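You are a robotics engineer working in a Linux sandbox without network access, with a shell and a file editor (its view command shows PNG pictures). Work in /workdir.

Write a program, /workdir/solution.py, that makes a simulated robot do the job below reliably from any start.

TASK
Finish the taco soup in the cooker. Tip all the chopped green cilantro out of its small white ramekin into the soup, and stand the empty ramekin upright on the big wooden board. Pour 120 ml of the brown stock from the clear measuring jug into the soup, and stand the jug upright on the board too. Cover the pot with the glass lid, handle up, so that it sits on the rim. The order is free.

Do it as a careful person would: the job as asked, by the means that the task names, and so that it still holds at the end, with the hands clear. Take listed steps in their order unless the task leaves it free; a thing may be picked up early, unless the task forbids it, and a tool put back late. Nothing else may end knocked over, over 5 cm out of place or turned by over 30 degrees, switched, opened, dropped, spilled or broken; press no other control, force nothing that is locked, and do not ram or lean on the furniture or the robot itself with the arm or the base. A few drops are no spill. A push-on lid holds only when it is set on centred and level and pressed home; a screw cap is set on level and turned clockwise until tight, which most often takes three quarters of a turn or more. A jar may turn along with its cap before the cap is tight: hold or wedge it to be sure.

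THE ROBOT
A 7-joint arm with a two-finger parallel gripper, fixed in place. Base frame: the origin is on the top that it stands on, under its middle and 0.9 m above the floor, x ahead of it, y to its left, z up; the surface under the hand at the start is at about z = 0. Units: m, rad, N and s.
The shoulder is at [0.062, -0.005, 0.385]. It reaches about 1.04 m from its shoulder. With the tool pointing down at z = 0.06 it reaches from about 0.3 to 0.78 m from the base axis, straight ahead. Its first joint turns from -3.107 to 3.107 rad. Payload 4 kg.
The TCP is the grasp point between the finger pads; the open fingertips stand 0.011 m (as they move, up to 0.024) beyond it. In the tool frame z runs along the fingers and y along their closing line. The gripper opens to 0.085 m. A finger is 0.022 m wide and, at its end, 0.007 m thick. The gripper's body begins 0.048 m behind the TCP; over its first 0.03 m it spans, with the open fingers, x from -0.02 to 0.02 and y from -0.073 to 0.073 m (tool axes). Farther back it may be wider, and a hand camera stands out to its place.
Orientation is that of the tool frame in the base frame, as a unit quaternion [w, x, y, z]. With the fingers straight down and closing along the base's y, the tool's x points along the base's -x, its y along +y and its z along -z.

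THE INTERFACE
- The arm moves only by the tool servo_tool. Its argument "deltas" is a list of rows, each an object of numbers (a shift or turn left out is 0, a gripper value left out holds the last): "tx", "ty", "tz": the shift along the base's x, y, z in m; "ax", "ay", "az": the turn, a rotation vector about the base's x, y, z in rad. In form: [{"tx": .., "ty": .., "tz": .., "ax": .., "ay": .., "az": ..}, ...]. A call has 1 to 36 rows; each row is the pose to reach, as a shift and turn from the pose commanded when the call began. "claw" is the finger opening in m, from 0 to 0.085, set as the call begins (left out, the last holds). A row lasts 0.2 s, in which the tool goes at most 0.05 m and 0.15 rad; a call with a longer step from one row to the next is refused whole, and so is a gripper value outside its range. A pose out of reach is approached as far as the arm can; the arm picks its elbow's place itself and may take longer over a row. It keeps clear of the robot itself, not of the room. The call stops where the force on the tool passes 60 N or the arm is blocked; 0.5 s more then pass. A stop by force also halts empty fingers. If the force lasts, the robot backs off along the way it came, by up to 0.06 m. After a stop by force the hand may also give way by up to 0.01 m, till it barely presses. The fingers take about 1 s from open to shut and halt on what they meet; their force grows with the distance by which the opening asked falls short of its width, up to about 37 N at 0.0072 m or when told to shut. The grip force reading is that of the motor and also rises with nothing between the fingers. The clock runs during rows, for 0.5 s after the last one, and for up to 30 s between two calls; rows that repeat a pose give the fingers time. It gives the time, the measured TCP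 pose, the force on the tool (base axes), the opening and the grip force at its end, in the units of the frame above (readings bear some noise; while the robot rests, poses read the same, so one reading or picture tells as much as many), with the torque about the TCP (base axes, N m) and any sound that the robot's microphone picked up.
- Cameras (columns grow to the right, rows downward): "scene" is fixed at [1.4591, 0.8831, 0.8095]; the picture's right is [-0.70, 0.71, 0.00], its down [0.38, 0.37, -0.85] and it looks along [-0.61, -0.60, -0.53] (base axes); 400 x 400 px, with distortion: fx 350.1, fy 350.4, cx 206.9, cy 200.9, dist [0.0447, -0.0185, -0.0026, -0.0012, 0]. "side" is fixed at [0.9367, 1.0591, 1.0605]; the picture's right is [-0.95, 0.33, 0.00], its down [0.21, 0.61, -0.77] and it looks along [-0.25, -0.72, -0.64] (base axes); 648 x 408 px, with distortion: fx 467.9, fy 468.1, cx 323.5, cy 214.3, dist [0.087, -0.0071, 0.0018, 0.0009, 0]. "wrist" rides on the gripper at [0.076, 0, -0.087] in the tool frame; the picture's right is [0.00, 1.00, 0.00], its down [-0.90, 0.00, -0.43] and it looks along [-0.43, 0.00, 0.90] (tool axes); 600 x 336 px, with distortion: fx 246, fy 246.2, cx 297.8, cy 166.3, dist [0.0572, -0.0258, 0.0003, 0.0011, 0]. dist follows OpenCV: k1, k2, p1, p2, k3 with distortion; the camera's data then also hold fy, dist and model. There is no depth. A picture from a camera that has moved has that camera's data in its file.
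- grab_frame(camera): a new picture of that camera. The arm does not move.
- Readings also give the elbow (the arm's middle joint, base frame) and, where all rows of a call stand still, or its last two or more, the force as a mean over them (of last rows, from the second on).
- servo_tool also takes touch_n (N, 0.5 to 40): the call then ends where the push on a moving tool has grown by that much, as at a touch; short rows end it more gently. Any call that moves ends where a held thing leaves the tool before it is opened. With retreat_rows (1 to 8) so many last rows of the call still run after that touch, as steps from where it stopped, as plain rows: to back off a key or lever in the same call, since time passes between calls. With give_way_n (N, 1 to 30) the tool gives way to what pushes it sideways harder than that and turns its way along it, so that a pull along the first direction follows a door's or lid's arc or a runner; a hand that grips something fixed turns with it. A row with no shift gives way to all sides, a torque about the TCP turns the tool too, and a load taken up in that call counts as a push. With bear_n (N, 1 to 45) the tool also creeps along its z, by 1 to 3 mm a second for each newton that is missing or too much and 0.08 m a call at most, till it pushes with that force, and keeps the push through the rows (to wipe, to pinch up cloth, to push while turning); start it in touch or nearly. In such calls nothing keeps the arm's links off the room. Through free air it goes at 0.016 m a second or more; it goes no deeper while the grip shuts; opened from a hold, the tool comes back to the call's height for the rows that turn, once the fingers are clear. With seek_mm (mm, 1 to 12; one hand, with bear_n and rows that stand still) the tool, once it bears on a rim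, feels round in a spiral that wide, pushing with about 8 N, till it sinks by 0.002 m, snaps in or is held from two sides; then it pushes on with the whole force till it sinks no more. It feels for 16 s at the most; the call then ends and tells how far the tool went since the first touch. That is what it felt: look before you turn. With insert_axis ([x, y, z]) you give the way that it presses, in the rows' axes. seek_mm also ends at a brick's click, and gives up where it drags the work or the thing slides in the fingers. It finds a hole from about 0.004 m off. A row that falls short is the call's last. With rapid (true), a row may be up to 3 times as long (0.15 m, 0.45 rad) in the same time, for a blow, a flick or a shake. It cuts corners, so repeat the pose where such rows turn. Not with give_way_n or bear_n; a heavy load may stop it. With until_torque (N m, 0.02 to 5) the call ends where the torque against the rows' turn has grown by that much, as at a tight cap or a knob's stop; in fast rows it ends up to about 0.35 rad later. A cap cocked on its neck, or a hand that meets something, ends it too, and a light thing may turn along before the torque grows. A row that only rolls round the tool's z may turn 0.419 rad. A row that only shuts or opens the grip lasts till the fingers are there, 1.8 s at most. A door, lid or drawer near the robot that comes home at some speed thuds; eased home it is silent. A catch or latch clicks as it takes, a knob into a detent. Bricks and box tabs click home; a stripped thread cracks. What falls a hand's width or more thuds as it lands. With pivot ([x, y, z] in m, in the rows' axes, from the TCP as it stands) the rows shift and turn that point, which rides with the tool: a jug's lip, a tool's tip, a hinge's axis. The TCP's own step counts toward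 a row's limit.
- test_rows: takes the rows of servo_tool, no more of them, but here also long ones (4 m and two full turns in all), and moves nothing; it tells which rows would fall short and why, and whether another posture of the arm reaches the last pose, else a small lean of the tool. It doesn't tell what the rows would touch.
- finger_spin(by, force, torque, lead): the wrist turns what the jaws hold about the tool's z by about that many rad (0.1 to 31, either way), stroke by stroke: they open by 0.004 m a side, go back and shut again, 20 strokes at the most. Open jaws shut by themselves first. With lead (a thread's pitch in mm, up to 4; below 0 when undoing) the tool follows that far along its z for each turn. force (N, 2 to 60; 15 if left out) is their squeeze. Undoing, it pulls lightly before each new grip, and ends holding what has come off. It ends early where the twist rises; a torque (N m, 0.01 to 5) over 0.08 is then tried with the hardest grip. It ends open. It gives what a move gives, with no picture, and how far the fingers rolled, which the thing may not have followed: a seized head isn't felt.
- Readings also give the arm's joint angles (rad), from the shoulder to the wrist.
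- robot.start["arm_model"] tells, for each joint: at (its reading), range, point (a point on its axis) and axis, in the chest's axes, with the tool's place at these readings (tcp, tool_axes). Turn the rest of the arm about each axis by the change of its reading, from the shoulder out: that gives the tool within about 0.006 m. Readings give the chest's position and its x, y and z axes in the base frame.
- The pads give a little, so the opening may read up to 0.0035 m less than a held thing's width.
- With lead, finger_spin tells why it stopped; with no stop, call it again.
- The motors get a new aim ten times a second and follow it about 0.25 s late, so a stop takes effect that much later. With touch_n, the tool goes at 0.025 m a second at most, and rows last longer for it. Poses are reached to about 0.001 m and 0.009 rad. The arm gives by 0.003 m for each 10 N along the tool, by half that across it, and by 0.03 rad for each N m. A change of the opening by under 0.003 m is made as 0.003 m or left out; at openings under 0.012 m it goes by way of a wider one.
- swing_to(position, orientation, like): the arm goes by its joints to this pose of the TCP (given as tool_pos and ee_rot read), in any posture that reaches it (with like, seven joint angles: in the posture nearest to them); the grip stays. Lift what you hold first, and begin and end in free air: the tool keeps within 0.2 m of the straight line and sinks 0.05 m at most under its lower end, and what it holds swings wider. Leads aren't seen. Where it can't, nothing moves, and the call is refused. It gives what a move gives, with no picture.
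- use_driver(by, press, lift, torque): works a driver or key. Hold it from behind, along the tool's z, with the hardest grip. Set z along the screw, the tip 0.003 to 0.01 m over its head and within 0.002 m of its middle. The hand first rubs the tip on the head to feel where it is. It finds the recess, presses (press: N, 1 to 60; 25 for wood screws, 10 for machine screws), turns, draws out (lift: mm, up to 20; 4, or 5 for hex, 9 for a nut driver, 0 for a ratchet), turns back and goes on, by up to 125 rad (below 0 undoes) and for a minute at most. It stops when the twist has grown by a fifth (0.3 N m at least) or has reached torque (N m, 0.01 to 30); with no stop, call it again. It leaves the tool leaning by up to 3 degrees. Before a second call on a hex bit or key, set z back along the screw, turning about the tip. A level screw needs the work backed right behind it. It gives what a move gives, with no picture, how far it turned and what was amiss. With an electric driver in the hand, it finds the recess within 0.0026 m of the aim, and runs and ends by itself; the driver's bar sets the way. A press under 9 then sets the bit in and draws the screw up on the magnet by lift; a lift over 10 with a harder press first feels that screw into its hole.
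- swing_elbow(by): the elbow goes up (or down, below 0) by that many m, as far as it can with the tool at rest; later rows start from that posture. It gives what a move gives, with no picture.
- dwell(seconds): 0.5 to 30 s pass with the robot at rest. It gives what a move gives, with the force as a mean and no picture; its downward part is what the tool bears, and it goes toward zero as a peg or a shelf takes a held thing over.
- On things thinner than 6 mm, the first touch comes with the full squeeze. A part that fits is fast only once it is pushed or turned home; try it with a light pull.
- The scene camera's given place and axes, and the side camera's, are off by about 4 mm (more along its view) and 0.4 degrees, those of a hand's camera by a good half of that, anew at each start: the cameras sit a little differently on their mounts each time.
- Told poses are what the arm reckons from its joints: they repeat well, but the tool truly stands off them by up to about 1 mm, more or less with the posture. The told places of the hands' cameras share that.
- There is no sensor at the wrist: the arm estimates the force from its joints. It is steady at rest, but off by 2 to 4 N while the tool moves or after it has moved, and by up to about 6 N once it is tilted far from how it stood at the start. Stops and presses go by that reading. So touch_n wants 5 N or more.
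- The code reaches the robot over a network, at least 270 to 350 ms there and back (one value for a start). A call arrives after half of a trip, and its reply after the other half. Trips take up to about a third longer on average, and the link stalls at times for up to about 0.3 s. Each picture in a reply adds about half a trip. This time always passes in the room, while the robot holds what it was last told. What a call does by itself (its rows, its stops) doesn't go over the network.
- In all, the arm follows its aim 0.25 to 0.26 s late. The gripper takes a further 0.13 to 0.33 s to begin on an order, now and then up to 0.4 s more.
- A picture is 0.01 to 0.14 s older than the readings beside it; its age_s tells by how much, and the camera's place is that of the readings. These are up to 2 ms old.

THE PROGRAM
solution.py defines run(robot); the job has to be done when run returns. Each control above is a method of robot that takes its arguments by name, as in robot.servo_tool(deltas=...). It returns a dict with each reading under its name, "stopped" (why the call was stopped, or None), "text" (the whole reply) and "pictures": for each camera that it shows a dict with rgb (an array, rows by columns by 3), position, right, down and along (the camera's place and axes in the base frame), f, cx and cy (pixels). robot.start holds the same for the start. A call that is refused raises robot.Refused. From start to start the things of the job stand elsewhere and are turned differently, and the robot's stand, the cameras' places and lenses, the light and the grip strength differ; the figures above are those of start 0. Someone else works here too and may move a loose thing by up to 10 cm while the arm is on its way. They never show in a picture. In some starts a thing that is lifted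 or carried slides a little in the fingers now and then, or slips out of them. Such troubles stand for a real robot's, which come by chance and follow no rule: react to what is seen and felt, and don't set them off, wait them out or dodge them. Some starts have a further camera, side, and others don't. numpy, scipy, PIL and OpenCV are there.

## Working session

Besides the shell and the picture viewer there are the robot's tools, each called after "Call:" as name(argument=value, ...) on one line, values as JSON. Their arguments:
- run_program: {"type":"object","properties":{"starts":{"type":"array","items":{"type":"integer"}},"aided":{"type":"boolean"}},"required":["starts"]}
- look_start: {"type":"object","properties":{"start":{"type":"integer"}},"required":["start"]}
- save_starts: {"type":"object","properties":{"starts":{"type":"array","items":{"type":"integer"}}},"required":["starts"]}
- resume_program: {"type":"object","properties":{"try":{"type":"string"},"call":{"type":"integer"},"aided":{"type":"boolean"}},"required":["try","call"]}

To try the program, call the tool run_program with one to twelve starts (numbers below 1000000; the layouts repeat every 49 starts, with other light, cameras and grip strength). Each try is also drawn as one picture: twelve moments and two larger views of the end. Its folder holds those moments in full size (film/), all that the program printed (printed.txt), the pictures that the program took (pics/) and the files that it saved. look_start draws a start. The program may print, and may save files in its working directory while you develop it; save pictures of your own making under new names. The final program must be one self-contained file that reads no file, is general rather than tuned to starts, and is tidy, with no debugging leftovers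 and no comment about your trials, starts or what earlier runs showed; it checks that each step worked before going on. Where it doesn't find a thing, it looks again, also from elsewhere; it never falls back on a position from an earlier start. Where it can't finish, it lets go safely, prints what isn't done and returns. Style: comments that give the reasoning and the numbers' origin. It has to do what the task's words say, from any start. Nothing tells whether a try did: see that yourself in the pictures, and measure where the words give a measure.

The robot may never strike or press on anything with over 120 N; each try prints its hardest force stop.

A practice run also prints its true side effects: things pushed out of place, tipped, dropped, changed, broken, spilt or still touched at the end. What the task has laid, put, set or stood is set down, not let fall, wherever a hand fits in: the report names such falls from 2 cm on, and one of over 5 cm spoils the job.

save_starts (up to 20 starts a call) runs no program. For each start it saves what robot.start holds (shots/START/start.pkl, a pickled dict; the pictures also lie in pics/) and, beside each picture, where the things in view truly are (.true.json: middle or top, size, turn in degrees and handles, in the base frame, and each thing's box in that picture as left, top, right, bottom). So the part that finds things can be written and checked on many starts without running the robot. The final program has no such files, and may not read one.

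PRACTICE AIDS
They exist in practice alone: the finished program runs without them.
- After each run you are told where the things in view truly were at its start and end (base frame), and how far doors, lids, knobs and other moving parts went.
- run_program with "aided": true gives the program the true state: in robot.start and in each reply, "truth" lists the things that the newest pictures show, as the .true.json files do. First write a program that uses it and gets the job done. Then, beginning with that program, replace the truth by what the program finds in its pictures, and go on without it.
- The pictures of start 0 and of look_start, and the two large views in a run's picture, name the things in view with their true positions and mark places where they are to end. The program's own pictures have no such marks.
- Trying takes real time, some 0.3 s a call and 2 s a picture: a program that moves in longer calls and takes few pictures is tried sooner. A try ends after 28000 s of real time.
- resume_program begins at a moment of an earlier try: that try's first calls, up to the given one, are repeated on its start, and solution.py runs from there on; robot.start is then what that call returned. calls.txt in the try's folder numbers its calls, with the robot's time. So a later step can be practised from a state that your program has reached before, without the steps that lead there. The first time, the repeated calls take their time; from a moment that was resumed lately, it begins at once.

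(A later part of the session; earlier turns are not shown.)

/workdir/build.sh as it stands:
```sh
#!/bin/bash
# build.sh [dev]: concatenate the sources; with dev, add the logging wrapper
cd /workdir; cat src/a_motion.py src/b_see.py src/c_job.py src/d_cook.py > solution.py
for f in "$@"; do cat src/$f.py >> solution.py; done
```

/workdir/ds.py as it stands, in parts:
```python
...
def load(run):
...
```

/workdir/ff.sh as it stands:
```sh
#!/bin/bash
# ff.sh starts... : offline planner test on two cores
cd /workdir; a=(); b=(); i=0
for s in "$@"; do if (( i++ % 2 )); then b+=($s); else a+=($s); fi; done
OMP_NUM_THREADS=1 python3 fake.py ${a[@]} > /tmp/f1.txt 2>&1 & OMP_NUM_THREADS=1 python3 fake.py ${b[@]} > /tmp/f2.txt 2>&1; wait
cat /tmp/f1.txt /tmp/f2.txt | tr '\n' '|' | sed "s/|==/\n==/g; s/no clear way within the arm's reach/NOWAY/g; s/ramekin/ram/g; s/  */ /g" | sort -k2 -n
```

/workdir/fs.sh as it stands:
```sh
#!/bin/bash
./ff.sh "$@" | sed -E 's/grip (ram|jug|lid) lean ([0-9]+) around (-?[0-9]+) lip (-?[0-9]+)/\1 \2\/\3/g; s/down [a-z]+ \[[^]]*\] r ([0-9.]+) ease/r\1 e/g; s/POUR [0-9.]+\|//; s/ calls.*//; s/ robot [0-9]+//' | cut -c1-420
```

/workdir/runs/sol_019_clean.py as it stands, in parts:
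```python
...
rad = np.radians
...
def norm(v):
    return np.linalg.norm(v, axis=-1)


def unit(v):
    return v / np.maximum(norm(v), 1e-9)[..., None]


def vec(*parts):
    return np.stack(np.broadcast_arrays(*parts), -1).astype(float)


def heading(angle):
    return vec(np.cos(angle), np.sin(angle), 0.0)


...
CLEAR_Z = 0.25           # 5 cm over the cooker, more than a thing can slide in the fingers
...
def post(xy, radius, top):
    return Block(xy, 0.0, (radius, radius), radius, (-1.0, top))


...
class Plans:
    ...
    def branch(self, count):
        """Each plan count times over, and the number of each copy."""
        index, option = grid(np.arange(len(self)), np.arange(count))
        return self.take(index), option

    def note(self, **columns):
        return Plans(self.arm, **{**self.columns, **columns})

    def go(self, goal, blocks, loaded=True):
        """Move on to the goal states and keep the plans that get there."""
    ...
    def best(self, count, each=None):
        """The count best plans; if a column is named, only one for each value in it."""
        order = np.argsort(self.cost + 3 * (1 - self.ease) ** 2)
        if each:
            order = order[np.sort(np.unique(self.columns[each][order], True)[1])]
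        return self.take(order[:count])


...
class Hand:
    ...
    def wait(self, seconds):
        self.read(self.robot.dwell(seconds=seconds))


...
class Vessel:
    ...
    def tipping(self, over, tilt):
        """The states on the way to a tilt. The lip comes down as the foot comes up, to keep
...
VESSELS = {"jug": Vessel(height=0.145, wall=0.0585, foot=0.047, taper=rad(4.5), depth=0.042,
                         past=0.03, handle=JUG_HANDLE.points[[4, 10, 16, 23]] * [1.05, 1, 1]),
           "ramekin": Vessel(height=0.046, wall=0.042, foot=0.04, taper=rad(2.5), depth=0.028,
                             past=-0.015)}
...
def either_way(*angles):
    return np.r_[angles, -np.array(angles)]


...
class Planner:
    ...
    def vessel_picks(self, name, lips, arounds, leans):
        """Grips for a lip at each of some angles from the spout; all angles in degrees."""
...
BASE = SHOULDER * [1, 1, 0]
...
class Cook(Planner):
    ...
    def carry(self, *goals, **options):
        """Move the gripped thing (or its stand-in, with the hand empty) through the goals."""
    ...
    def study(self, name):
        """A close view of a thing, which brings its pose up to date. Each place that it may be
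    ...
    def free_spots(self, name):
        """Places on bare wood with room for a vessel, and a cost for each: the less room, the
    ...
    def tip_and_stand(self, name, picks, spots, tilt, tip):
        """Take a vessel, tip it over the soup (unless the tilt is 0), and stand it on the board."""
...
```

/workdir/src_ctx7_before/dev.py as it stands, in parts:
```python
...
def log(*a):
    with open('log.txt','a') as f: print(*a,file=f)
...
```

```bash
cd /workdir; python3 - <<'EOF'
import pickle,json,glob
short=[]
for s in (2038,2015,3023,3033):
    short.append([round(v,3) for v in json.load(open(f'runs/020_start{s}/pics/000_wrist.json'))['position']])
open('src/spill2.py','w').write('''
SHORT=%r
Plain2=Cook
class Cook(Plain2):
    dump=False
    def add_cilantro(s): return True
    def cover_pot(s):
        if s.dump: return True
        s.dump=True; s.study('jug'); spots=s.free_spots('jug')
        picks=s.vessel_picks("jug", either_way(50, 70, 90, 110, 130), [180], [1, 12, 22, 30])
        def tip(states): s.carry(*states,spin_speed=0.06); s.hand.wait(8)
        try: s.tip_and_stand('jug',picks,spots,rad(102),tip)
        except NoWay: s.dump=False; raise
        return True
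    def check_pot(s):
        if not s.dump: super().check_pot()
    def next_tilt(s,a):
        t=super().next_tilt(a); return 0.0 if s.tilts else t
    def pour(s,states):
        super().pour(states)
        if min(norm(np.array(SHORT)-s.spy.start['pictures']['wrist']['position']))>0.002: log('LONG'); s.hand.wait(14.0)
    def plan_tip(self, plans, name, tilt):
        if not self.dump:
            at = self.things["jug"].foot
            self.at = BASE + unit(at - BASE) * np.clip(norm(at - BASE), 0.45, 0.6)
            return super().plan_tip(plans, name, tilt)
        vessel, pot = VESSELS[name], self.things["pot"].foot
        blocks = self.blocks(name) + [post(pot, 0.42, 0.18)]
        plans, option = plans.best(900).branch(15)
        twist = rad(30) * (option - 7)
        yaw = plans.state[:, 3] + twist
        over = vec(*(self.at + 0.0 * heading(yaw)).T[:2], CLEAR_Z + vessel.height, yaw, 0.0)
        plans = plans.note(over=over, cost=plans.cost + 0.08 * abs(twist)).go(over, blocks)
        plans = plans.note(upright=plans.Q)
        for k in range(6):
            plans = plans.go(vessel.tipping(plans.over, tilt)[k], blocks)
        return plans.note(Q=plans.upright, state=plans.over)
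''' % short)
print(short)
EOF
./build.sh dev spill2; timeout 550 ./fs.sh 29 6 1 7 25 26 31 34 44 40 23 36 | cut -c1-200
```

```text
[[0.319, -0.234, 0.591], [0.366, -0.129, 0.575], [0.373, -0.051, 0.551], [0.299, 0.026, 0.646]]
== 1|Poured about 120 ml of stock, by the level in the jug|jug 22/178|LONG|r0.59 e 1.00|jug 5/180|r0.61 e 0.94| cpu 9.7 worst 0.28
== 6|Poured about 120 ml of stock, by the level in the jug|DRAW jug|jug 30/93|jug 22/178|LONG|r0.93 e 1.00|jug 30/-178|r0.91 e 1.00| cpu 11.1 worst 0.42
== 7|Poured about 120 ml of stock, by the level in the jug|jug 13/179|LONG|r0.59 e 0.85|jug 5/180|r0.61 e 0.96| cpu 9.5 worst 0.30
== 23|Poured about 120 ml of stock, by the level in the jug|jug 13/179|LONG|r0.56 e 1.00|jug 5/180|r0.54 e 0.91| cpu 9.2 worst 0.25
== 25|Poured about 120 ml of stock, by the level in the jug|jug 13/179|LONG|r0.58 e 0.81|jug 13/179|r0.62 e 1.00| cpu 9.8 worst 0.31
== 26|Poured about 120 ml of stock, by the level in the jug|jug 22/178|LONG|r0.63 e 1.00|jug 5/180|r0.65 e 1.00| cpu 10.1 worst 0.24
== 29|Poured about 120 ml of stock, by the level in the jug|jug 5/180|LONG|r0.59 e 1.00|jug 5/180|r0.62 e 1.00| cpu 11.7 worst 0.31
== 31|Poured about 120 ml of stock, by the level in the jug|jug 22/178|LONG|r0.61 e 1.00|jug 5/180|r0.63 e 1.00| cpu 11.2 worst 0.31
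== 34|Poured about 120 ml of stock, by the level in the jug|jug 5/180|LONG|r0.59 e 0.96|jug 5/180|r0.62 e 1.00| cpu 11.9 worst 0.30
== 36|Poured about 120 ml of stock, by the level in the jug|jug 22/178|LONG|r0.59 e 1.00|jug 13/-179|r0.46 e 0.92| cpu 10.7 worst 0.18
== 40|Poured about 120 ml of stock, by the level in the jug|DRAW jug|jug 42/131|jug 22/178|LONG|r0.93 e 0.91|jug 30/178|r0.92 e 0.97| cpu 11.0 worst 0.42
== 44|Poured about 120 ml of stock, by the level in the jug|jug 13/-179|LONG|r0.54 e 0.92|jug 5/-180|r0.48 e 0.90| cpu 10.4 worst 0.20
```

Call:
run_program(starts=[2038,2015,2990,2996,3014,3015,3020,3023,3033,3029,3012,3025], aided=true)

```text
start 2038: the program ran to its end; ended at 349 s after 114 calls; force stops 0; side effects: spilled 111 ml or g; something was spilt; picture: runs/021_start2038/film.png
truly, at the start (base frame, m): cilantro ramekin middle [0.402, -0.082, 0.023], turned 33.0 degrees; cooker pot middle [0.636, 0.071, 0.14], turned -45.0 degrees; wooden board middle [0.224, 0.333, 0.016], turned -42.0 degrees; measuring jug middle [0.256, -0.224, 0.073], turned 156.0 degrees; glass lid middle [0.635, -0.637, 0.04], turned 128.0 degrees; cooker pot rim top [0.636, 0.071, 0.193], turned -45.0 degrees
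truly, at the end (base frame, m): cilantro ramekin middle [0.402, -0.082, 0.023], turned 33.0 degrees; cooker pot middle [0.636, 0.071, 0.14], turned -45.0 degrees; wooden board middle [0.224, 0.333, 0.016], turned -42.0 degrees; measuring jug middle [0.226, 0.514, 0.105], turned 144.0 degrees; glass lid middle [0.635, -0.637, 0.04], turned 128.0 degrees; cooker pot rim top [0.636, 0.071, 0.193], turned -45.0 degrees; lime middle [0.148, 0.601, 0.055], turned -5.0 degrees; cilantro leaf middle [0.196, 0.327, 0.034], turned 20.0 degrees; cilantro stem middle [0.138, 0.345, 0.034], turned to -0.6 degrees (shut -100.0, open 100.0); cilantro sprig middle [0.107, 0.37, 0.033], turned -40.0 degrees; cilantro stem tip middle [0.169, 0.319, 0.034], turned to -0.5 degrees (shut -100.0, open 100.0); cilantro sprig middle [0.12, 0.348, 0.033], turned -49.0 degrees; cilantro leaf middle [0.143, 0.315, 0.037], turned -86.0 degrees; cilantro leaf middle [0.205, 0.289, 0.037], turned -38.0 degrees; cilantro leaf middle [0.2, 0.291, 0.034], turned 11.0 degrees; cilantro leaf middle [0.17, 0.286, 0.036], turned -104.0 degrees
truly, parts that move: cooker dial turns from 0 (shut) to 180 (open) degrees: 180 at the start, 180 to 180 on the way, 180 at the end; cilantro stem tip turns from -100 (shut) to 100 (open) degrees: -0.3 at the start, -0.5 to -0.3 on the way, -0.5 at the end; cilantro stem turns from -100 (shut) to 100 (open) degrees: -0.6 at the start, -0.6 to -0.6 on the way, -0.6 at the end; cilantro stem turns from -100 (shut) to 100 (open) degrees: 0.2 at the start, 0.2 to 0.2 on the way, 0.2 at the end; cilantro stem tip turns from -100 (shut) to 100 (open) degrees: -0.5 at the start, -0.5 to -0.5 on the way, -0.5 at the end; cilantro stem tip turns from -100 (shut) to 100 (open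) degrees: -0 at the start, -0 to -0 on the way, -0 at the end; cilantro stem turns from -100 (shut) to 100 (open) degrees: -0.6 at the start, -0.6 to -0.6 on the way, -0.6 at the end
Not done as asked, having poured about 141 ml of stock, by the level in the jug

start 2015: the program ran to its end; ended at 455 s after 161 calls; force stops 0; side effects: spilled 90 ml or g; something was spilt; picture: runs/021_start2015/film.png
truly, at the start (base frame, m): cilantro ramekin middle [0.507, 0.134, 0.023], turned 155.0 degrees; cooker pot middle [0.55, -0.15, 0.14], turned 180.0 degrees; wooden board middle [1.027, -0.044, 0.016], turned -177.0 degrees; measuring jug middle [0.886, 0.345, 0.073], turned -17.0 degrees; glass lid middle [0.25, 0.33, 0.04], turned 180.0 degrees; cooker pot rim top [0.55, -0.15, 0.193], turned 180.0 degrees; multi-cooker middle [0.548, -0.148, 0.097], turned 180.0 degrees
truly, at the end (base frame, m): cilantro ramekin middle [0.507, 0.134, 0.023], turned 155.0 degrees; cooker pot middle [0.55, -0.15, 0.14], turned 180.0 degrees; wooden board middle [1.027, -0.044, 0.016], turned -177.0 degrees; measuring jug middle [0.919, -0.007, 0.105], turned -15.0 degrees; glass lid middle [0.25, 0.33, 0.04], turned 180.0 degrees; cooker pot rim top [0.55, -0.15, 0.193], turned 180.0 degrees; fluted teaspoon middle [0.811, 0.004, 0.038], turned -111.0 degrees; cilantro leaf middle [0.949, 0.079, 0.039], turned -135.0 degrees; cilantro leaf middle [0.934, 0.11, 0.038], turned 161.0 degrees; cilantro leaf middle [0.942, 0.102, 0.034], turned 167.0 degrees; cilantro leaf middle [0.936, 0.134, 0.036], turned -176.0 degrees; cilantro leaf middle [0.96, 0.073, 0.033], turned -130.0 degrees; cilantro leaf middle [0.962, 0.112, 0.038], turned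 -111.0 degrees; cilantro leaf middle [0.993, 0.068, 0.044], turned -142.0 degrees; cilantro leaf middle [0.968, 0.121, 0.042], turned 108.0 degrees; cilantro leaf middle [0.995, 0.071, 0.04], turned 173.0 degrees
truly, parts that move: cooker dial turns from 0 (shut) to 180 (open) degrees: 180 at the start, 180 to 180 on the way, 180 at the end; cilantro stem tip turns from -100 (shut) to 100 (open) degrees: -0.9 at the start, -0.9 to -0.9 on the way, -0.9 at the end; cilantro stem turns from -100 (shut) to 100 (open) degrees: -2 at the start, -2 to -2 on the way, -2 at the end; cilantro stem tip turns from -100 (shut) to 100 (open) degrees: -0.3 at the start, -0.3 to -0.3 on the way, -0.3 at the end; cilantro stem tip turns from -100 (shut) to 100 (open) degrees: -0.9 at the start, -0.9 to -0.3 on the way, -0.4 at the end; thermometer needle turns from -115 (shut) to 115 (open) degrees: -3.5 at the start, -3.7 to -3.5 on the way, -3.7 at the end; dial turns from 0 (shut) to 355 (open) degrees: 0 at the start, 0 to 0 on the way, 0 at the end
Poured about 119 ml of stock, by the level in the jug

start 2990: the program ran to its end; ended at 369 s after 121 calls; force stops 0; side effects: spilled 96 ml or g; something was spilt; picture: runs/021_start2990/film.png
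truly, at the start (base frame, m): cilantro ramekin middle [0.769, 0.263, 0.023], turned 20.0 degrees; cooker pot middle [0.6, 0.5, 0.14], turned 0.0 degrees; wooden board middle [0.123, 0.393, 0.016], turned 3.0 degrees; measuring jug middle [0.533, -0.038, 0.073], turned -124.0 degrees; glass lid middle [0.9, 0.02, 0.04], turned 0.0 degrees; cooker pot rim top [0.6, 0.5, 0.193], turned 0.0 degrees
truly, at the end (base frame, m): cilantro ramekin middle [0.769, 0.263, 0.023], turned 20.0 degrees; cooker pot middle [0.6, 0.5, 0.14], turned 0.0 degrees; wooden board middle [0.123, 0.393, 0.016], turned 3.0 degrees; measuring jug middle [0.259, 0.49, 0.105], turned -156.0 degrees; glass lid middle [0.9, 0.02, 0.04], turned 0.0 degrees; cooker pot rim top [0.6, 0.5, 0.193], turned 0.0 degrees; fluted teaspoon middle [0.339, 0.346, 0.038], turned 69.0 degrees; cilantro leaf middle [0.141, 0.349, 0.037], turned 7.0 degrees; cilantro leaf middle [0.166, 0.321, 0.034], turned -4.0 degrees; cilantro leaf middle [0.136, 0.347, 0.034], turned 56.0 degrees; cilantro leaf middle [0.201, 0.271, 0.039], turned 45.0 degrees
truly, parts that move: cooker dial turns from 0 (shut) to 180 (open) degrees: 180 at the start, 180 to 180 on the way, 180 at the end; cilantro stem turns from -100 (shut) to 100 (open) degrees: -0.3 at the start, -0.3 to -0.3 on the way, -0.3 at the end; cilantro stem tip turns from -100 (shut) to 100 (open) degrees: -0.3 at the start, -0.5 to -0 on the way, -0.3 at the end; cilantro stem tip turns from -100 (shut) to 100 (open) degrees: -0 at the start, -0 to -0 on the way, -0 at the end; cilantro stem tip turns from -100 (shut) to 100 (open) degrees: -0.5 at the start, -0.5 to -0.5 on the way, -0.5 at the end
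Poured about 127 ml of stock, by the level in the jug

start 2996: the program ran to its end; ended at 352 s after 113 calls; force stops 0; side effects: spilled 161 ml or g; something was spilt; picture: runs/021_start2996/film.png
truly, at the start (base frame, m): cilantro ramekin middle [0.477, 0.174, 0.023], turned -61.0 degrees; cooker pot middle [0.5, 0.5, 0.14], turned 0.0 degrees; wooden board middle [0.023, 0.393, 0.016], turned 3.0 degrees; measuring jug middle [0.335, -0.082, 0.073], turned -173.0 degrees; glass lid middle [0.983, -0.022, 0.04], turned 13.0 degrees; cooker pot rim top [0.5, 0.5, 0.193], turned 0.0 degrees; cilantro leaf middle [0.057, 0.282, 0.044], turned 38.0 degrees; cilantro leaf middle [0.041, 0.349, 0.037], turned 7.0 degrees; cilantro leaf middle [0.101, 0.271, 0.039], turned 45.0 degrees; cilantro leaf middle [0.066, 0.321, 0.034], turned -4.0 degrees; cilantro leaf middle [0.028, 0.306, 0.04], turned 53.0 degrees; cilantro leaf middle [0.055, 0.278, 0.04], turned -7.0 degrees
truly, at the end (base frame, m): cilantro ramekin middle [0.477, 0.174, 0.023], turned -61.0 degrees; cooker pot middle [0.5, 0.5, 0.14], turned 0.0 degrees; wooden board middle [0.023, 0.393, 0.016], turned 3.0 degrees; measuring jug middle [0.143, 0.535, 0.105], turned -178.0 degrees; glass lid middle [0.983, -0.022, 0.04], turned 13.0 degrees; cooker pot rim top [0.5, 0.5, 0.193], turned 0.0 degrees; fluted teaspoon middle [0.239, 0.346, 0.038], turned 69.0 degrees; cilantro leaf middle [0.041, 0.349, 0.037], turned 7.0 degrees
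truly, parts that move: cooker dial turns from 0 (shut) to 180 (open) degrees: 180 at the start, 180 to 180 on the way, 180 at the end; cilantro stem turns from -100 (shut) to 100 (open) degrees: -0.3 at the start, -0.3 to -0.3 on the way, -0.3 at the end; cilantro stem tip turns from -100 (shut) to 100 (open) degrees: -0.3 at the start, -0.5 to -0 on the way, -0.5 at the end; cilantro stem tip turns from -100 (shut) to 100 (open) degrees: -0.5 at the start, -0.5 to -0.5 on the way, -0.5 at the end; cilantro stem tip turns from -100 (shut) to 100 (open) degrees: -0 at the start, -0 to -0 on the way, -0 at the end
Poured about 136 ml of stock, by the level in the jug

start 3014: the program ran to its end; ended at 357 s after 114 calls; force stops 0; side effects: spilled 112 ml or g; something was spilt; picture: runs/021_start3014/film.png
truly, at the start (base frame, m): cilantro ramekin middle [0.53, -0.22, 0.023], turned -131.0 degrees; cooker pot middle [0.707, 0.0, 0.14], turned -45.0 degrees; wooden board middle [0.295, 0.262, 0.016], turned -42.0 degrees; measuring jug middle [0.155, -0.262, 0.073], turned -42.0 degrees; glass lid middle [0.686, -0.662, 0.04], turned -53.0 degrees; cooker pot rim top [0.707, 0.0, 0.193], turned -45.0 degrees
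truly, at the end (base frame, m): cilantro ramekin middle [0.53, -0.22, 0.023], turned -131.0 degrees; cooker pot middle [0.707, 0.0, 0.14], turned -45.0 degrees; wooden board middle [0.295, 0.262, 0.016], turned -42.0 degrees; measuring jug middle [0.477, 0.277, 0.105], turned 166.0 degrees; glass lid middle [0.686, -0.662, 0.04], turned -53.0 degrees; cooker pot rim top [0.707, 0.0, 0.193], turned -45.0 degrees; fluted teaspoon middle [0.414, 0.075, 0.038], turned 24.0 degrees; cilantro leaf middle [0.276, 0.218, 0.037], turned -38.0 degrees; cilantro leaf middle [0.271, 0.22, 0.034], turned 11.0 degrees
truly, parts that move: cooker dial turns from 0 (shut) to 180 (open) degrees: 180 at the start, 180 to 180 on the way, 180 at the end; cilantro stem tip turns from -100 (shut) to 100 (open) degrees: -0.9 at the start, -0.9 to -0 on the way, -0.5 at the end; cilantro stem turns from -100 (shut) to 100 (open) degrees: -2 at the start, -2 to -2 on the way, -2 at the end; cilantro stem tip turns from -100 (shut) to 100 (open) degrees: -0.5 at the start, -0.5 to -0.5 on the way, -0.5 at the end; cilantro stem tip turns from -100 (shut) to 100 (open) degrees: -0 at the start, -0 to -0 on the way, -0 at the end
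Poured about 131 ml of stock, by the level in the jug

start 3015: the program ran to its end; ended at 363 s after 121 calls; force stops 0; side effects: spilled 127 ml or g; something was spilt; picture: runs/021_start3015/film.png
truly, at the start (base frame, m): cilantro ramekin middle [0.262, -0.779, 0.023], turned 85.0 degrees; cooker pot middle [0.5, -0.6, 0.14], turned -90.0 degrees; wooden board middle [0.393, -0.123, 0.016], turned -87.0 degrees; measuring jug middle [-0.001, -0.251, 0.073], turned 171.0 degrees; glass lid middle [-0.018, -0.842, 0.04], turned -1.0 degrees; cooker pot rim top [0.5, -0.6, 0.193], turned -90.0 degrees
truly, at the end (base frame, m): cilantro ramekin middle [0.262, -0.779, 0.023], turned 85.0 degrees; cooker pot middle [0.5, -0.6, 0.14], turned -90.0 degrees; wooden board middle [0.393, -0.123, 0.016], turned -87.0 degrees; measuring jug middle [0.549, -0.273, 0.105], turned -35.0 degrees; glass lid middle [-0.018, -0.842, 0.04], turned -1.0 degrees; cooker pot rim top [0.5, -0.6, 0.193], turned -90.0 degrees; fluted teaspoon middle [0.346, -0.339, 0.038], turned -21.0 degrees
truly, parts that move: cooker dial turns from 0 (shut) to 180 (open) degrees: 180 at the start, 180 to 180 on the way, 180 at the end; cilantro stem turns from -100 (shut) to 100 (open) degrees: -2 at the start, -2 to -0.6 on the way, -2 at the end; cilantro stem turns from -100 (shut) to 100 (open) degrees: -0.6 at the start, -0.6 to -0.6 on the way, -0.6 at the end; cilantro stem turns from -100 (shut) to 100 (open) degrees: -1.5 at the start, -1.5 to -1.5 on the way, -1.5 at the end; cilantro stem tip turns from -100 (shut) to 100 (open) degrees: -0 at the start, -0.3 to -0 on the way, -0.3 at the end
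find_things: a swing fell short (the arm was blocked (arm near the robot's body); the commanded pose is now the measured one)
Poured about 128 ml of stock, by the level in the jug

start 3020: the program ran to its end; ended at 341 s after 113 calls; force stops 0; side effects: spilled 143 ml or g; something was spilt; picture: runs/021_start3020/film.png
truly, at the start (base frame, m): cilantro ramekin middle [0.554, -0.272, 0.023], turned 4.0 degrees; cooker pot middle [0.778, -0.07, 0.14], turned -45.0 degrees; wooden board middle [0.365, 0.191, 0.016], turned -42.0 degrees; measuring jug middle [0.183, -0.21, 0.073], turned 100.0 degrees; glass lid middle [0.651, -0.622, 0.04], turned -45.0 degrees; cooker pot rim top [0.778, -0.07, 0.193], turned -45.0 degrees
truly, at the end (base frame, m): cilantro ramekin middle [0.554, -0.272, 0.023], turned 4.0 degrees; cooker pot middle [0.778, -0.07, 0.14], turned -45.0 degrees; wooden board middle [0.365, 0.191, 0.016], turned -42.0 degrees; measuring jug middle [0.574, 0.208, 0.105], turned 85.0 degrees; glass lid middle [0.651, -0.622, 0.04], turned -45.0 degrees; cooker pot rim top [0.778, -0.07, 0.193], turned -45.0 degrees; fluted teaspoon middle [0.484, 0.005, 0.038], turned 24.0 degrees; cilantro leaf middle [0.347, 0.147, 0.037], turned -38.0 degrees
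truly, parts that move: cooker dial turns from 0 (shut) to 180 (open) degrees: 180 at the start, 180 to 180 on the way, 180 at the end; cilantro stem turns from -100 (shut) to 100 (open) degrees: -2 at the start, -2 to -0.3 on the way, -0.6 at the end; cilantro stem tip turns from -100 (shut) to 100 (open) degrees: -0.9 at the start, -0.9 to -0.9 on the way, -0.9 at the end; cilantro stem tip turns from -100 (shut) to 100 (open) degrees: -0.3 at the start, -0.3 to -0.3 on the way, -0.3 at the end; cilantro stem tip turns from -100 (shut) to 100 (open) degrees: -0.3 at the start, -0.5 to -0.3 on the way, -0.5 at the end; cilantro stem tip turns from -100 (shut) to 100 (open) degrees: -0.5 at the start, -0.5 to -0.5 on the way, -0.5 at the end; cilantro stem tip turns from -100 (shut) to 100 (open) degrees: -0 at the start, -0 to -0 on the way, -0 at the end; cilantro stem turns from -100 (shut) to 100 (open) degrees: -0.6 at the start, -0.6 to -0.6 on the way, -0.6 at the end
Poured about 111 ml of stock, by the level in the jug

start 3023: the program ran to its end; ended at 376 s after 122 calls; force stops 0; side effects: spilled 159 ml or g; something was spilt; picture: runs/021_start3023/film.png
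truly, at the start (base frame, m): cilantro ramekin middle [0.406, -0.165, 0.023], turned -37.0 degrees; cooker pot middle [0.636, 0.071, 0.14], turned -45.0 degrees; wooden board middle [0.224, 0.333, 0.016], turned -42.0 degrees; measuring jug middle [0.209, -0.273, 0.073], turned -157.0 degrees; glass lid middle [0.603, -0.602, 0.04], turned -21.0 degrees; cooker pot rim top [0.636, 0.071, 0.193], turned -45.0 degrees; cooker dial middle [0.485, -0.034, 0.082], turned to 180.0 degrees (shut 0.0, open 180.0); multi-cooker middle [0.636, 0.068, 0.097], turned -45.0 degrees
truly, at the end (base frame, m): cilantro ramekin middle [0.406, -0.165, 0.023], turned -37.0 degrees; cooker pot middle [0.636, 0.071, 0.14], turned -45.0 degrees; wooden board middle [0.224, 0.333, 0.016], turned -42.0 degrees; measuring jug middle [0.233, 0.496, 0.105], turned 172.0 degrees; glass lid middle [0.603, -0.602, 0.04], turned -21.0 degrees; cooker pot rim top [0.636, 0.071, 0.193], turned -45.0 degrees; lime middle [0.148, 0.601, 0.055], turned -5.0 degrees; cilantro leaf middle [0.196, 0.327, 0.034], turned 20.0 degrees; cilantro stem middle [0.138, 0.345, 0.034], turned to -0.6 degrees (shut -100.0, open 100.0); cilantro stem tip middle [0.169, 0.319, 0.034], turned to -0.5 degrees (shut -100.0, open 100.0); cilantro sprig middle [0.107, 0.37, 0.033], turned -40.0 degrees; cilantro sprig middle [0.12, 0.347, 0.033], turned -49.0 degrees; cilantro leaf middle [0.143, 0.315, 0.037], turned -86.0 degrees; cilantro leaf middle [0.205, 0.289, 0.037], turned -38.0 degrees; cilantro leaf middle [0.2, 0.291, 0.034], turned 11.0 degrees; cilantro leaf middle [0.17, 0.286, 0.036], turned -104.0 degrees
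truly, parts that move: cooker dial turns from 0 (shut) to 180 (open) degrees: 180 at the start, 180 to 180 on the way, 180 at the end; cilantro stem tip turns from -100 (shut) to 100 (open) degrees: -0.3 at the start, -0.5 to -0 on the way, -0.5 at the end; cilantro stem turns from -100 (shut) to 100 (open) degrees: -0.6 at the start, -0.6 to -0.6 on the way, -0.6 at the end; cilantro stem turns from -100 (shut) to 100 (open) degrees: 0.2 at the start, 0.2 to 0.2 on the way, 0.2 at the end; cilantro stem tip turns from -100 (shut) to 100 (open) degrees: -0.5 at the start, -0.5 to -0.5 on the way, -0.5 at the end; cilantro stem tip turns from -100 (shut) to 100 (open) degrees: -0 at the start, -0 to -0 on the way, -0 at the end; cilantro stem turns from -100 (shut) to 100 (open) degrees: 0.2 at the start, -0.6 to 0.2 on the way, -0.6 at the end
Poured about 137 ml of stock, by the level in the jug

start 3033: the program ran to its end; ended at 343 s after 112 calls; force stops 0; side effects: spilled 94 ml or g; something was spilt; picture: runs/021_start3033/film.png
truly, at the start (base frame, m): cilantro ramekin middle [0.729, 0.237, 0.023], turned -106.0 degrees; cooker pot middle [0.55, 0.5, 0.14], turned 0.0 degrees; wooden board middle [0.073, 0.393, 0.016], turned 3.0 degrees; measuring jug middle [0.504, -0.035, 0.073], turned -37.0 degrees; glass lid middle [0.85, 0.02, 0.04], turned 0.0 degrees; cooker pot rim top [0.55, 0.5, 0.193], turned 0.0 degrees
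truly, at the end (base frame, m): cilantro ramekin middle [0.729, 0.237, 0.023], turned -106.0 degrees; cooker pot middle [0.55, 0.5, 0.14], turned 0.0 degrees; wooden board middle [0.073, 0.393, 0.016], turned 3.0 degrees; measuring jug middle [0.184, 0.516, 0.105], turned -98.0 degrees; glass lid middle [0.85, 0.02, 0.04], turned 0.0 degrees; cooker pot rim top [0.55, 0.5, 0.193], turned 0.0 degrees; fluted teaspoon middle [0.289, 0.346, 0.038], turned 69.0 degrees
truly, parts that move: cooker dial turns from 0 (shut) to 180 (open) degrees: 180 at the start, 180 to 180 on the way, 180 at the end; cilantro stem turns from -100 (shut) to 100 (open) degrees: -0.3 at the start, -0.3 to -0.3 on the way, -0.3 at the end; cilantro stem tip turns from -100 (shut) to 100 (open) degrees: -0.3 at the start, -0.3 to -0 on the way, -0.3 at the end; cilantro stem tip turns from -100 (shut) to 100 (open) degrees: -0.5 at the start, -0.5 to -0.5 on the way, -0.5 at the end; cilantro stem tip turns from -100 (shut) to 100 (open) degrees: -0 at the start, -0 to -0 on the way, -0 at the end; cilantro stem turns from -100 (shut) to 100 (open) degrees: -0.6 at the start, -0.6 to -0.6 on the way, -0.6 at the end; cilantro stem turns from -100 (shut) to 100 (open) degrees: 0.2 at the start, 0.2 to 0.2 on the way, 0.2 at the end
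Poured about 114 ml of stock, by the level in the jug

start 3029: the program ran to its end; ended at 452 s after 161 calls; force stops 0; side effects: spilled 112 ml or g; something was spilt; picture: runs/021_start3029/film.png
truly, at the start (base frame, m): cilantro ramekin middle [0.417, 0.111, 0.023], turned 85.0 degrees; cooker pot middle [0.55, -0.15, 0.14], turned 180.0 degrees; wooden board middle [1.027, -0.044, 0.016], turned -177.0 degrees; measuring jug middle [0.895, 0.312, 0.073], turned -70.0 degrees; glass lid middle [0.101, 0.347, 0.04], turned -150.0 degrees; cooker pot rim top [0.55, -0.15, 0.193], turned 180.0 degrees
truly, at the end (base frame, m): cilantro ramekin middle [0.417, 0.111, 0.023], turned 85.0 degrees; cooker pot middle [0.55, -0.15, 0.14], turned 180.0 degrees; wooden board middle [1.027, -0.044, 0.016], turned -177.0 degrees; measuring jug middle [0.928, -0.025, 0.105], turned -65.0 degrees; glass lid middle [0.101, 0.347, 0.04], turned -150.0 degrees; cooker pot rim top [0.55, -0.15, 0.193], turned 180.0 degrees; fluted teaspoon middle [0.811, 0.004, 0.038], turned -111.0 degrees; cilantro leaf middle [0.949, 0.079, 0.039], turned -135.0 degrees; cilantro leaf middle [0.984, 0.028, 0.034], turned 176.0 degrees; cilantro leaf middle [1.009, 0.0, 0.037], turned -173.0 degrees
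truly, parts that move: cilantro stem turns from -100 (shut) to 100 (open) degrees: -2 at the start, -2 to -2 on the way, -2 at the end; cooker dial turns from 0 (shut) to 180 (open) degrees: 180 at the start, 180 to 180 on the way, 180 at the end; cilantro stem tip turns from -100 (shut) to 100 (open) degrees: -0.9 at the start, -0.9 to -0.3 on the way, -0.3 at the end; cilantro stem tip turns from -100 (shut) to 100 (open) degrees: -0.9 at the start, -0.9 to -0.9 on the way, -0.9 at the end; cilantro stem tip turns from -100 (shut) to 100 (open) degrees: -0.3 at the start, -0.3 to -0.3 on the way, -0.3 at the end; thermometer needle turns from -115 (shut) to 115 (open) degrees: -2.9 at the start, -3.7 to -2.9 on the way, -3.7 at the end; dial turns from 0 (shut) to 355 (open) degrees: 0 at the start, 0 to 0 on the way, 0 at the end
Poured about 130 ml of stock, by the level in the jug

start 3012: the program ran to its end; ended at 337 s after 113 calls; force stops 0; side effects: spilled 122 ml or g; something was spilt; picture: runs/021_start3012/film.png
truly, at the start (base frame, m): cilantro ramekin middle [0.608, 0.168, 0.023], turned 85.0 degrees; cooker pot middle [0.5, 0.5, 0.14], turned 0.0 degrees; wooden board middle [0.023, 0.393, 0.016], turned 3.0 degrees; measuring jug middle [0.324, -0.027, 0.073], turned 142.0 degrees; glass lid middle [0.96, -0.009, 0.04], turned 102.0 degrees; cooker pot rim top [0.5, 0.5, 0.193], turned 0.0 degrees
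truly, at the end (base frame, m): cilantro ramekin middle [0.608, 0.168, 0.023], turned 85.0 degrees; cooker pot middle [0.5, 0.5, 0.14], turned 0.0 degrees; wooden board middle [0.023, 0.393, 0.016], turned 3.0 degrees; measuring jug middle [0.096, 0.548, 0.105], turned 91.0 degrees; glass lid middle [0.96, -0.009, 0.04], turned 102.0 degrees; cooker pot rim top [0.5, 0.5, 0.193], turned 0.0 degrees
truly, parts that move: cooker dial turns from 0 (shut) to 180 (open) degrees: 180 at the start, 180 to 180 on the way, 180 at the end; cilantro stem tip turns from -100 (shut) to 100 (open) degrees: -0.9 at the start, -0.9 to -0 on the way, -0.5 at the end; cilantro stem turns from -100 (shut) to 100 (open) degrees: -0.3 at the start, -0.3 to -0.3 on the way, -0.3 at the end; cilantro stem tip turns from -100 (shut) to 100 (open) degrees: -0.5 at the start, -0.5 to -0.5 on the way, -0.5 at the end; cilantro stem tip turns from -100 (shut) to 100 (open) degrees: -0 at the start, -0 to -0 on the way, -0 at the end
Poured about 135 ml of stock, by the level in the jug

start 3025: the program ran to its end; ended at 337 s after 113 calls; force stops 0; side effects: spilled 163 ml or g; something was spilt; picture: runs/021_start3025/film.png
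truly, at the start (base frame, m): cilantro ramekin middle [0.558, 0.236, 0.023], turned -53.0 degrees; cooker pot middle [0.55, 0.5, 0.14], turned 0.0 degrees; wooden board middle [0.073, 0.393, 0.016], turned 3.0 degrees; measuring jug middle [0.401, 0.03, 0.073], turned 72.0 degrees; glass lid middle [0.871, 0.007, 0.04], turned -176.0 degrees; cooker pot rim top [0.55, 0.5, 0.193], turned 0.0 degrees; cooker dial middle [0.517, 0.319, 0.082], turned to 180.0 degrees (shut 0.0, open 180.0)
truly, at the end (base frame, m): cilantro ramekin middle [0.558, 0.236, 0.023], turned -53.0 degrees; cooker pot middle [0.55, 0.5, 0.14], turned 0.0 degrees; wooden board middle [0.073, 0.393, 0.016], turned 3.0 degrees; measuring jug middle [0.158, 0.478, 0.105], turned -17.0 degrees; glass lid middle [0.871, 0.007, 0.04], turned -176.0 degrees; cooker pot rim top [0.55, 0.5, 0.193], turned 0.0 degrees
truly, parts that move: cooker dial turns from 0 (shut) to 180 (open) degrees: 180 at the start, 180 to 180 on the way, 180 at the end; cilantro stem tip turns from -100 (shut) to 100 (open) degrees: -0.9 at the start, -0.9 to -0 on the way, -0.5 at the end; cilantro stem turns from -100 (shut) to 100 (open) degrees: -0.3 at the start, -0.6 to -0.3 on the way, -0.6 at the end; cilantro stem tip turns from -100 (shut) to 100 (open) degrees: -0.5 at the start, -0.5 to -0.5 on the way, -0.5 at the end; cilantro stem tip turns from -100 (shut) to 100 (open) degrees: -0 at the start, -0 to -0 on the way, -0 at the end
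Poured about 127 ml of stock, by the level in the jug
```

```bash
cd /workdir; for r in runs/021_start*; do echo $(basename $r|cut -c10-) $(grep -E "MEASURE" $r/log.txt | sed 's/MEASURE//; s/\.//g' | tr '\n' ' ') $(grep -B12 -m1 POUR $r/log.txt | grep "^grip" | tail -1 | cut -c10-37) $(grep -A3 -m1 POUR $r/log.txt | tail -1 | cut -c10-62) $(grep -c LONG $r/log.txt); done; grep -B3 -A3 TROUBLE runs/021_start3015/log.txt | cut -c1-260; grep -c refused runs/02[01]*/log.txt | grep -v ':0'
```

```text
2015 [210 204 209] [213 215 206] [87 90 96] lean 22 around 178 lip -110 w0.0061 [ 0. -1. 1.] tilt 78 hand 79.9 z [0.227, 0. 0
2038 [246 248 245] [105 106 108] lean 5 around 180 lip 130 sh w0.0049 [0. 0. 0.] tilt 77 hand 77.2 z [0.208, 0.441 0
2990 [229 217 222 233 225] [89 98 99] lean 22 around 178 lip 70 sh w0.0057 [1. 0. 1.] tilt 77 hand 78.9 z [0.238, 0.434 1
2996 [295 295 291] [159 157 164] lean 13 around 179 lip 130 s w0.0048 [2. 0. 2.] tilt 73 hand 74.4 z [0.207, 0.445 1
3012 [258 257 256] [124 122 117] lean 13 around 179 lip -110 w0.0058 [ 1. -0. 1.] tilt 75 hand 76.9 z [0.228, 0. 1
3014 [243 243 243] [106 113 117] lean 13 around 179 lip 50 sh w0.0048 [1. 1. 0.] tilt 76 hand 77.6 z [0.226, 0.456 1
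3015 [261 257 259] [131 127 133] lean 22 around -178 lip 70 s w0.0052 [ 3. 4. -7.] tilt 75 hand 76.5 z [0.234, 0. 1
3020 [253 254 248] [146 141 141] lean 22 around 178 lip -130 w0.0039 [ 3. -5. -12.] tilt 74 hand 77.0 z [0.206, 1
3023 [295 295 293] [145 158 154 164 159] lean 5 around 180 lip 90 shi w0.0052 [-0. 2. 1.] tilt 74 hand 74.5 z [0.256, 0. 0
3025 [297 299 298] [172 164 172] lean 22 around 178 lip -90 s w0.0059 [-0. -0. 1.] tilt 73 hand 74.3 z [0.256, 0. 1
3029 [243 242 241] [250 247 252] [115 108 117] lean 22 around 178 lip -50 s w0.0054 [ 1. -4. -0.] tilt 76 hand 77.5 z [0.224, 0. 1
3033 [215 217 214] [ 96 104 101] lean 22 around -178 lip -130 w0.0057 [ 1. -0. -0.] tilt 78 hand 79.6 z [0.205, 0. 0
TROUBLE Trouble("a swing fell short (the arm was blocked (arm near the robot's body); the commanded pose is now the measured one)") ['achieve', 'find_things', 'survey', 'survey', 'aim', 'enter', 'swing'] 11.4
survey (array([ 0.001,  0.002, -0.002]), array([0.945, 1.   , 1.02 ]))
likely pot [array([ 0.497, -0.59 ,  0.   ]), array([ 0.392, -0.285,  0.   ]), array([ 0.557, -0.695,  0.   ]), array([ 0.437, -0.695,  0.   ])] err [-3. 10.  0.] 0
likely board [array([ 0.392, -0.12 ,  0.   ]), array([0.662, 0.78 , 0.   ]), array([ 0.337, -0.01 ,  0.   ])] err [-1.  3.  0.] -1
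```

```bash
cd /workdir; head -12 runs/021_start3015/calls.txt | tr '\n' ';'; echo; head -12 runs/020_start3015/calls.txt | tr '\n' ';'; echo; head -30 runs/019_start2020/calls.txt | tr '\n' ';'; echo; ls runs/021_start3015/film; cat fake.py | head -62 | cut -c1-200
```

```text
1 6.3 s swing_to;2 6.7 s grab_frame;3 9.4 s swing_to;4 9.8 s grab_frame;5 11.4 s swing_to;6 13.4 s servo_tool;7 15.7 s swing_to;8 16.0 s grab_frame;9 18.7 s swing_to;10 19.0 s grab_frame;11 22.4 s swing_to;12 29.1 s swing_to;
1 6.3 s swing_to;2 6.7 s grab_frame;3 9.4 s swing_to;4 9.8 s grab_frame;5 13.0 s swing_to;6 19.7 s swing_to;7 20.1 s grab_frame;8 22.5 s swing_to;9 22.8 s grab_frame;10 25.7 s swing_to;11 26.0 s grab_frame;12 52.0 s swing_to;
1 8.9 s swing_to;2 9.2 s grab_frame;3 11.9 s swing_to;4 12.3 s grab_frame;5 14.8 s servo_tool;6 17.1 s swing_to;7 17.4 s grab_frame;8 20.1 s swing_to;9 20.4 s grab_frame;10 23.8 s swing_to;11 30.5 s swing_to;12 30.8 s grab_frame;13 33.1 s swing_to;14 33.5 s grab_frame;15 36.4 s swing_to;16 36.7 s grab_frame;17 52.1 s swing_to;18 54.8 s servo_tool;19 55.1 s grab_frame;20 59.0 s servo_tool;21 64.0 s swing_to;22 66.6 s servo_tool;23 67.0 s grab_frame;24 70.3 s servo_tool;25 73.4 s swing_to;26 76.2 s servo_tool;27 76.5 s grab_frame;28 79.8 s servo_tool;29 82.4 s swing_to;30 84.0 s servo_tool;
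00_0s.png
01_19s.png
02_57s.png
03_78s.png
04_105s.png
05_129s.png
06_155s.png
07_187s.png
08_227s.png
09_270s.png
10_323s.png
11_363s.png
# offline kinematic stand-in for the robot
import pickle,json,glob,sys,time,numpy as np,runpy,cv2
from scipy.spatial.transform import Rotation as Rot
TEX=cv2.imread('/workdir/v/tex.png')[...,::-1].copy()
class Fake:
    fake=True
    class Refused(Exception): pass
    def __init__(s,n,M):
        s.M=M; s.start=pickle.load(open(f'/workdir/shots/{n}/start.pkl','rb')); T={}
        for f in glob.glob(f'/workdir/shots/{n}/pics/*.true.json'):
            for t in json.load(open(f))['things']: T[t['name']]=t
        s.start['truth']=list(T.values()); s.T=T
        s.arm=M['Arm'](s.start); s.q=np.array(s.start['joint angles'])[None]; s.w=0.085; s.t=0; s.worst=9; s.pics=0; s.calls=0
    def pose(s):
        P,_,R=s.arm.forward(s.q); return P[0,7],R[0]
    def rep(s):
        p,R=s.pose(); x,y,z,w=Rot.from_matrix(R).as_quat(); s.calls+=1
        return {'tool_pos':p,'ee_rot':[w,x,y,z],'joint angles':s.q[0],'width':s.w,'stopped':None,'time':s.t,'text':'','wrist_force':[0,0,0]}
    def servo_tool(s,deltas,claw=None,**k):
        assert 1<=len(deltas)<=36,len(deltas)
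        p,R=s.pose(); lp,lR=p,R
        for d in deltas:
            v=np.array([d.get(a,0) for a in('tx','ty','tz','ax','ay','az')]); pp,RR=p+v[:3],Rot.from_rotvec(v[3:]).as_matrix()@R
            assert np.linalg.norm(pp-lp)<0.05 and Rot.from_matrix(RR@lR.T).magnitude()<0.15
            lp,lR=pp,RR
            for i in range(3): s.q=np.clip(s.arm.step(s.q,pp[None],RR[None],1e-4),s.arm.low,s.arm.high)
            s.worst=min(s.worst,np.minimum(s.q-s.arm.low,s.arm.high-s.q).min())
        s.t+=0.2*len(deltas)+0.8
        if claw is not None: s.w=max(claw,0.01)
        if k.get('touch_n')==8: return {**s.rep(),'stopped':'touch'}
        return s.rep()
    def swing_to(s,position,orientation,like):
        s.q=np.array(like)[None]; s.t+=5; return s.rep()
    def dwell(s,seconds): s.t+=seconds; return s.rep()
    def grab_frame(s,camera):
        M=s.M; p,R=s.pose(); A=(R@M['CAMERA_R']).T; s.pics+=1
        pic=dict(s.start['pictures']['wrist']); pic.update(position=p+R@M['CAMERA_P'],right=A[0],down=A[1],along=A[2])
        v,u=np.mgrid[:336,:600]; d=np.stack([(u-pic['cx'])/pic['f'],(v-pic['cy'])/pic['f'],np.ones(u.shape)],-1); d[...,:2]/=1+0.04*(d[...,:2]**2).sum(-1,keepdims=True); d=d@A
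        P=pic['position']+d*((0.032-pic['position'][2])/np.minimum(d[...,2:],-1e-3)); b=s.T['wooden board']
        rgb=np.full((336,600,3),200,np.uint8); rgb[M['Block'](b['centre'],np.radians(b['yaw']),M['BOARD'][:2],0,None).flat_gap(P)<0]=0
        L=((P-b['centre'])@M['spin'](np.radians(b['yaw']))*1000+300).astype(np.float32); tex=cv2.remap(TEX,L[...,1],L[...,0],cv2.INTER_LINEAR); rgb=np.where(rgb==0,tex,rgb)
        pic['rgb']=rgb; return {'pictures':{'wrist':pic}}
def patch(M,r):
    cook=[]; init=M['Cook'].__init__
    def spyinit(c,robot): init(c,robot); cook.append(c)
    M['Cook'].__init__=spyinit
    M['calibrate']=lambda p:(np.zeros(3),np.ones(3))
    M['matches']=lambda n,*a:iter([M['from_truth'](n,r.T[M['NAMES'][n]])])
    M['search']=M['recognise']=lambda n,v,t:(t,0.9)
    M['cilantro_in']=lambda v,t:0 if cook[0].tips else 3700
    M['stock_in']=lambda v,t:(V0-120*bool(cook[0].tilts),0.9)
V0=215
if __name__=='__main__':
    import os,io,traceback
    src=open('/workdir/solution.py').read(); os.makedirs(f'/tmp/fk{os.getpid()}',exist_ok=True); os.chdir(f'/tmp/fk{os.getpid()}')
    for n in map(int,sys.argv[1:]):
        M={}; exec(compile(src,'solution.py','exec'),M)
        r=Fake(n,M); patch(M,r); t0=time.time(); print('==',n); open('log.txt','w')
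        try: M['run'](r)
        except Exception as e: print('FAIL',repr(e),[(x.name,x.lineno) for x in traceback.extract_tb(e.__traceback__)][1:])
        print(open('log.txt').read().strip().split('\n',1)[1])
        print('   cpu %.1f robot %.0f worst %.2f calls %d pics %d'%(time.time()-t0,r.t,r.worst,r.calls,r.pics))
```

Call:
save_starts(starts=[3015,2020])

```text
shots/3015: start.pkl, pics/000_scene.true.json, pics/000_wrist.true.json, pics/000_side.true.json
shots/2020: start.pkl, pics/000_scene.true.json, pics/000_wrist.true.json, pics/000_side.true.json
```

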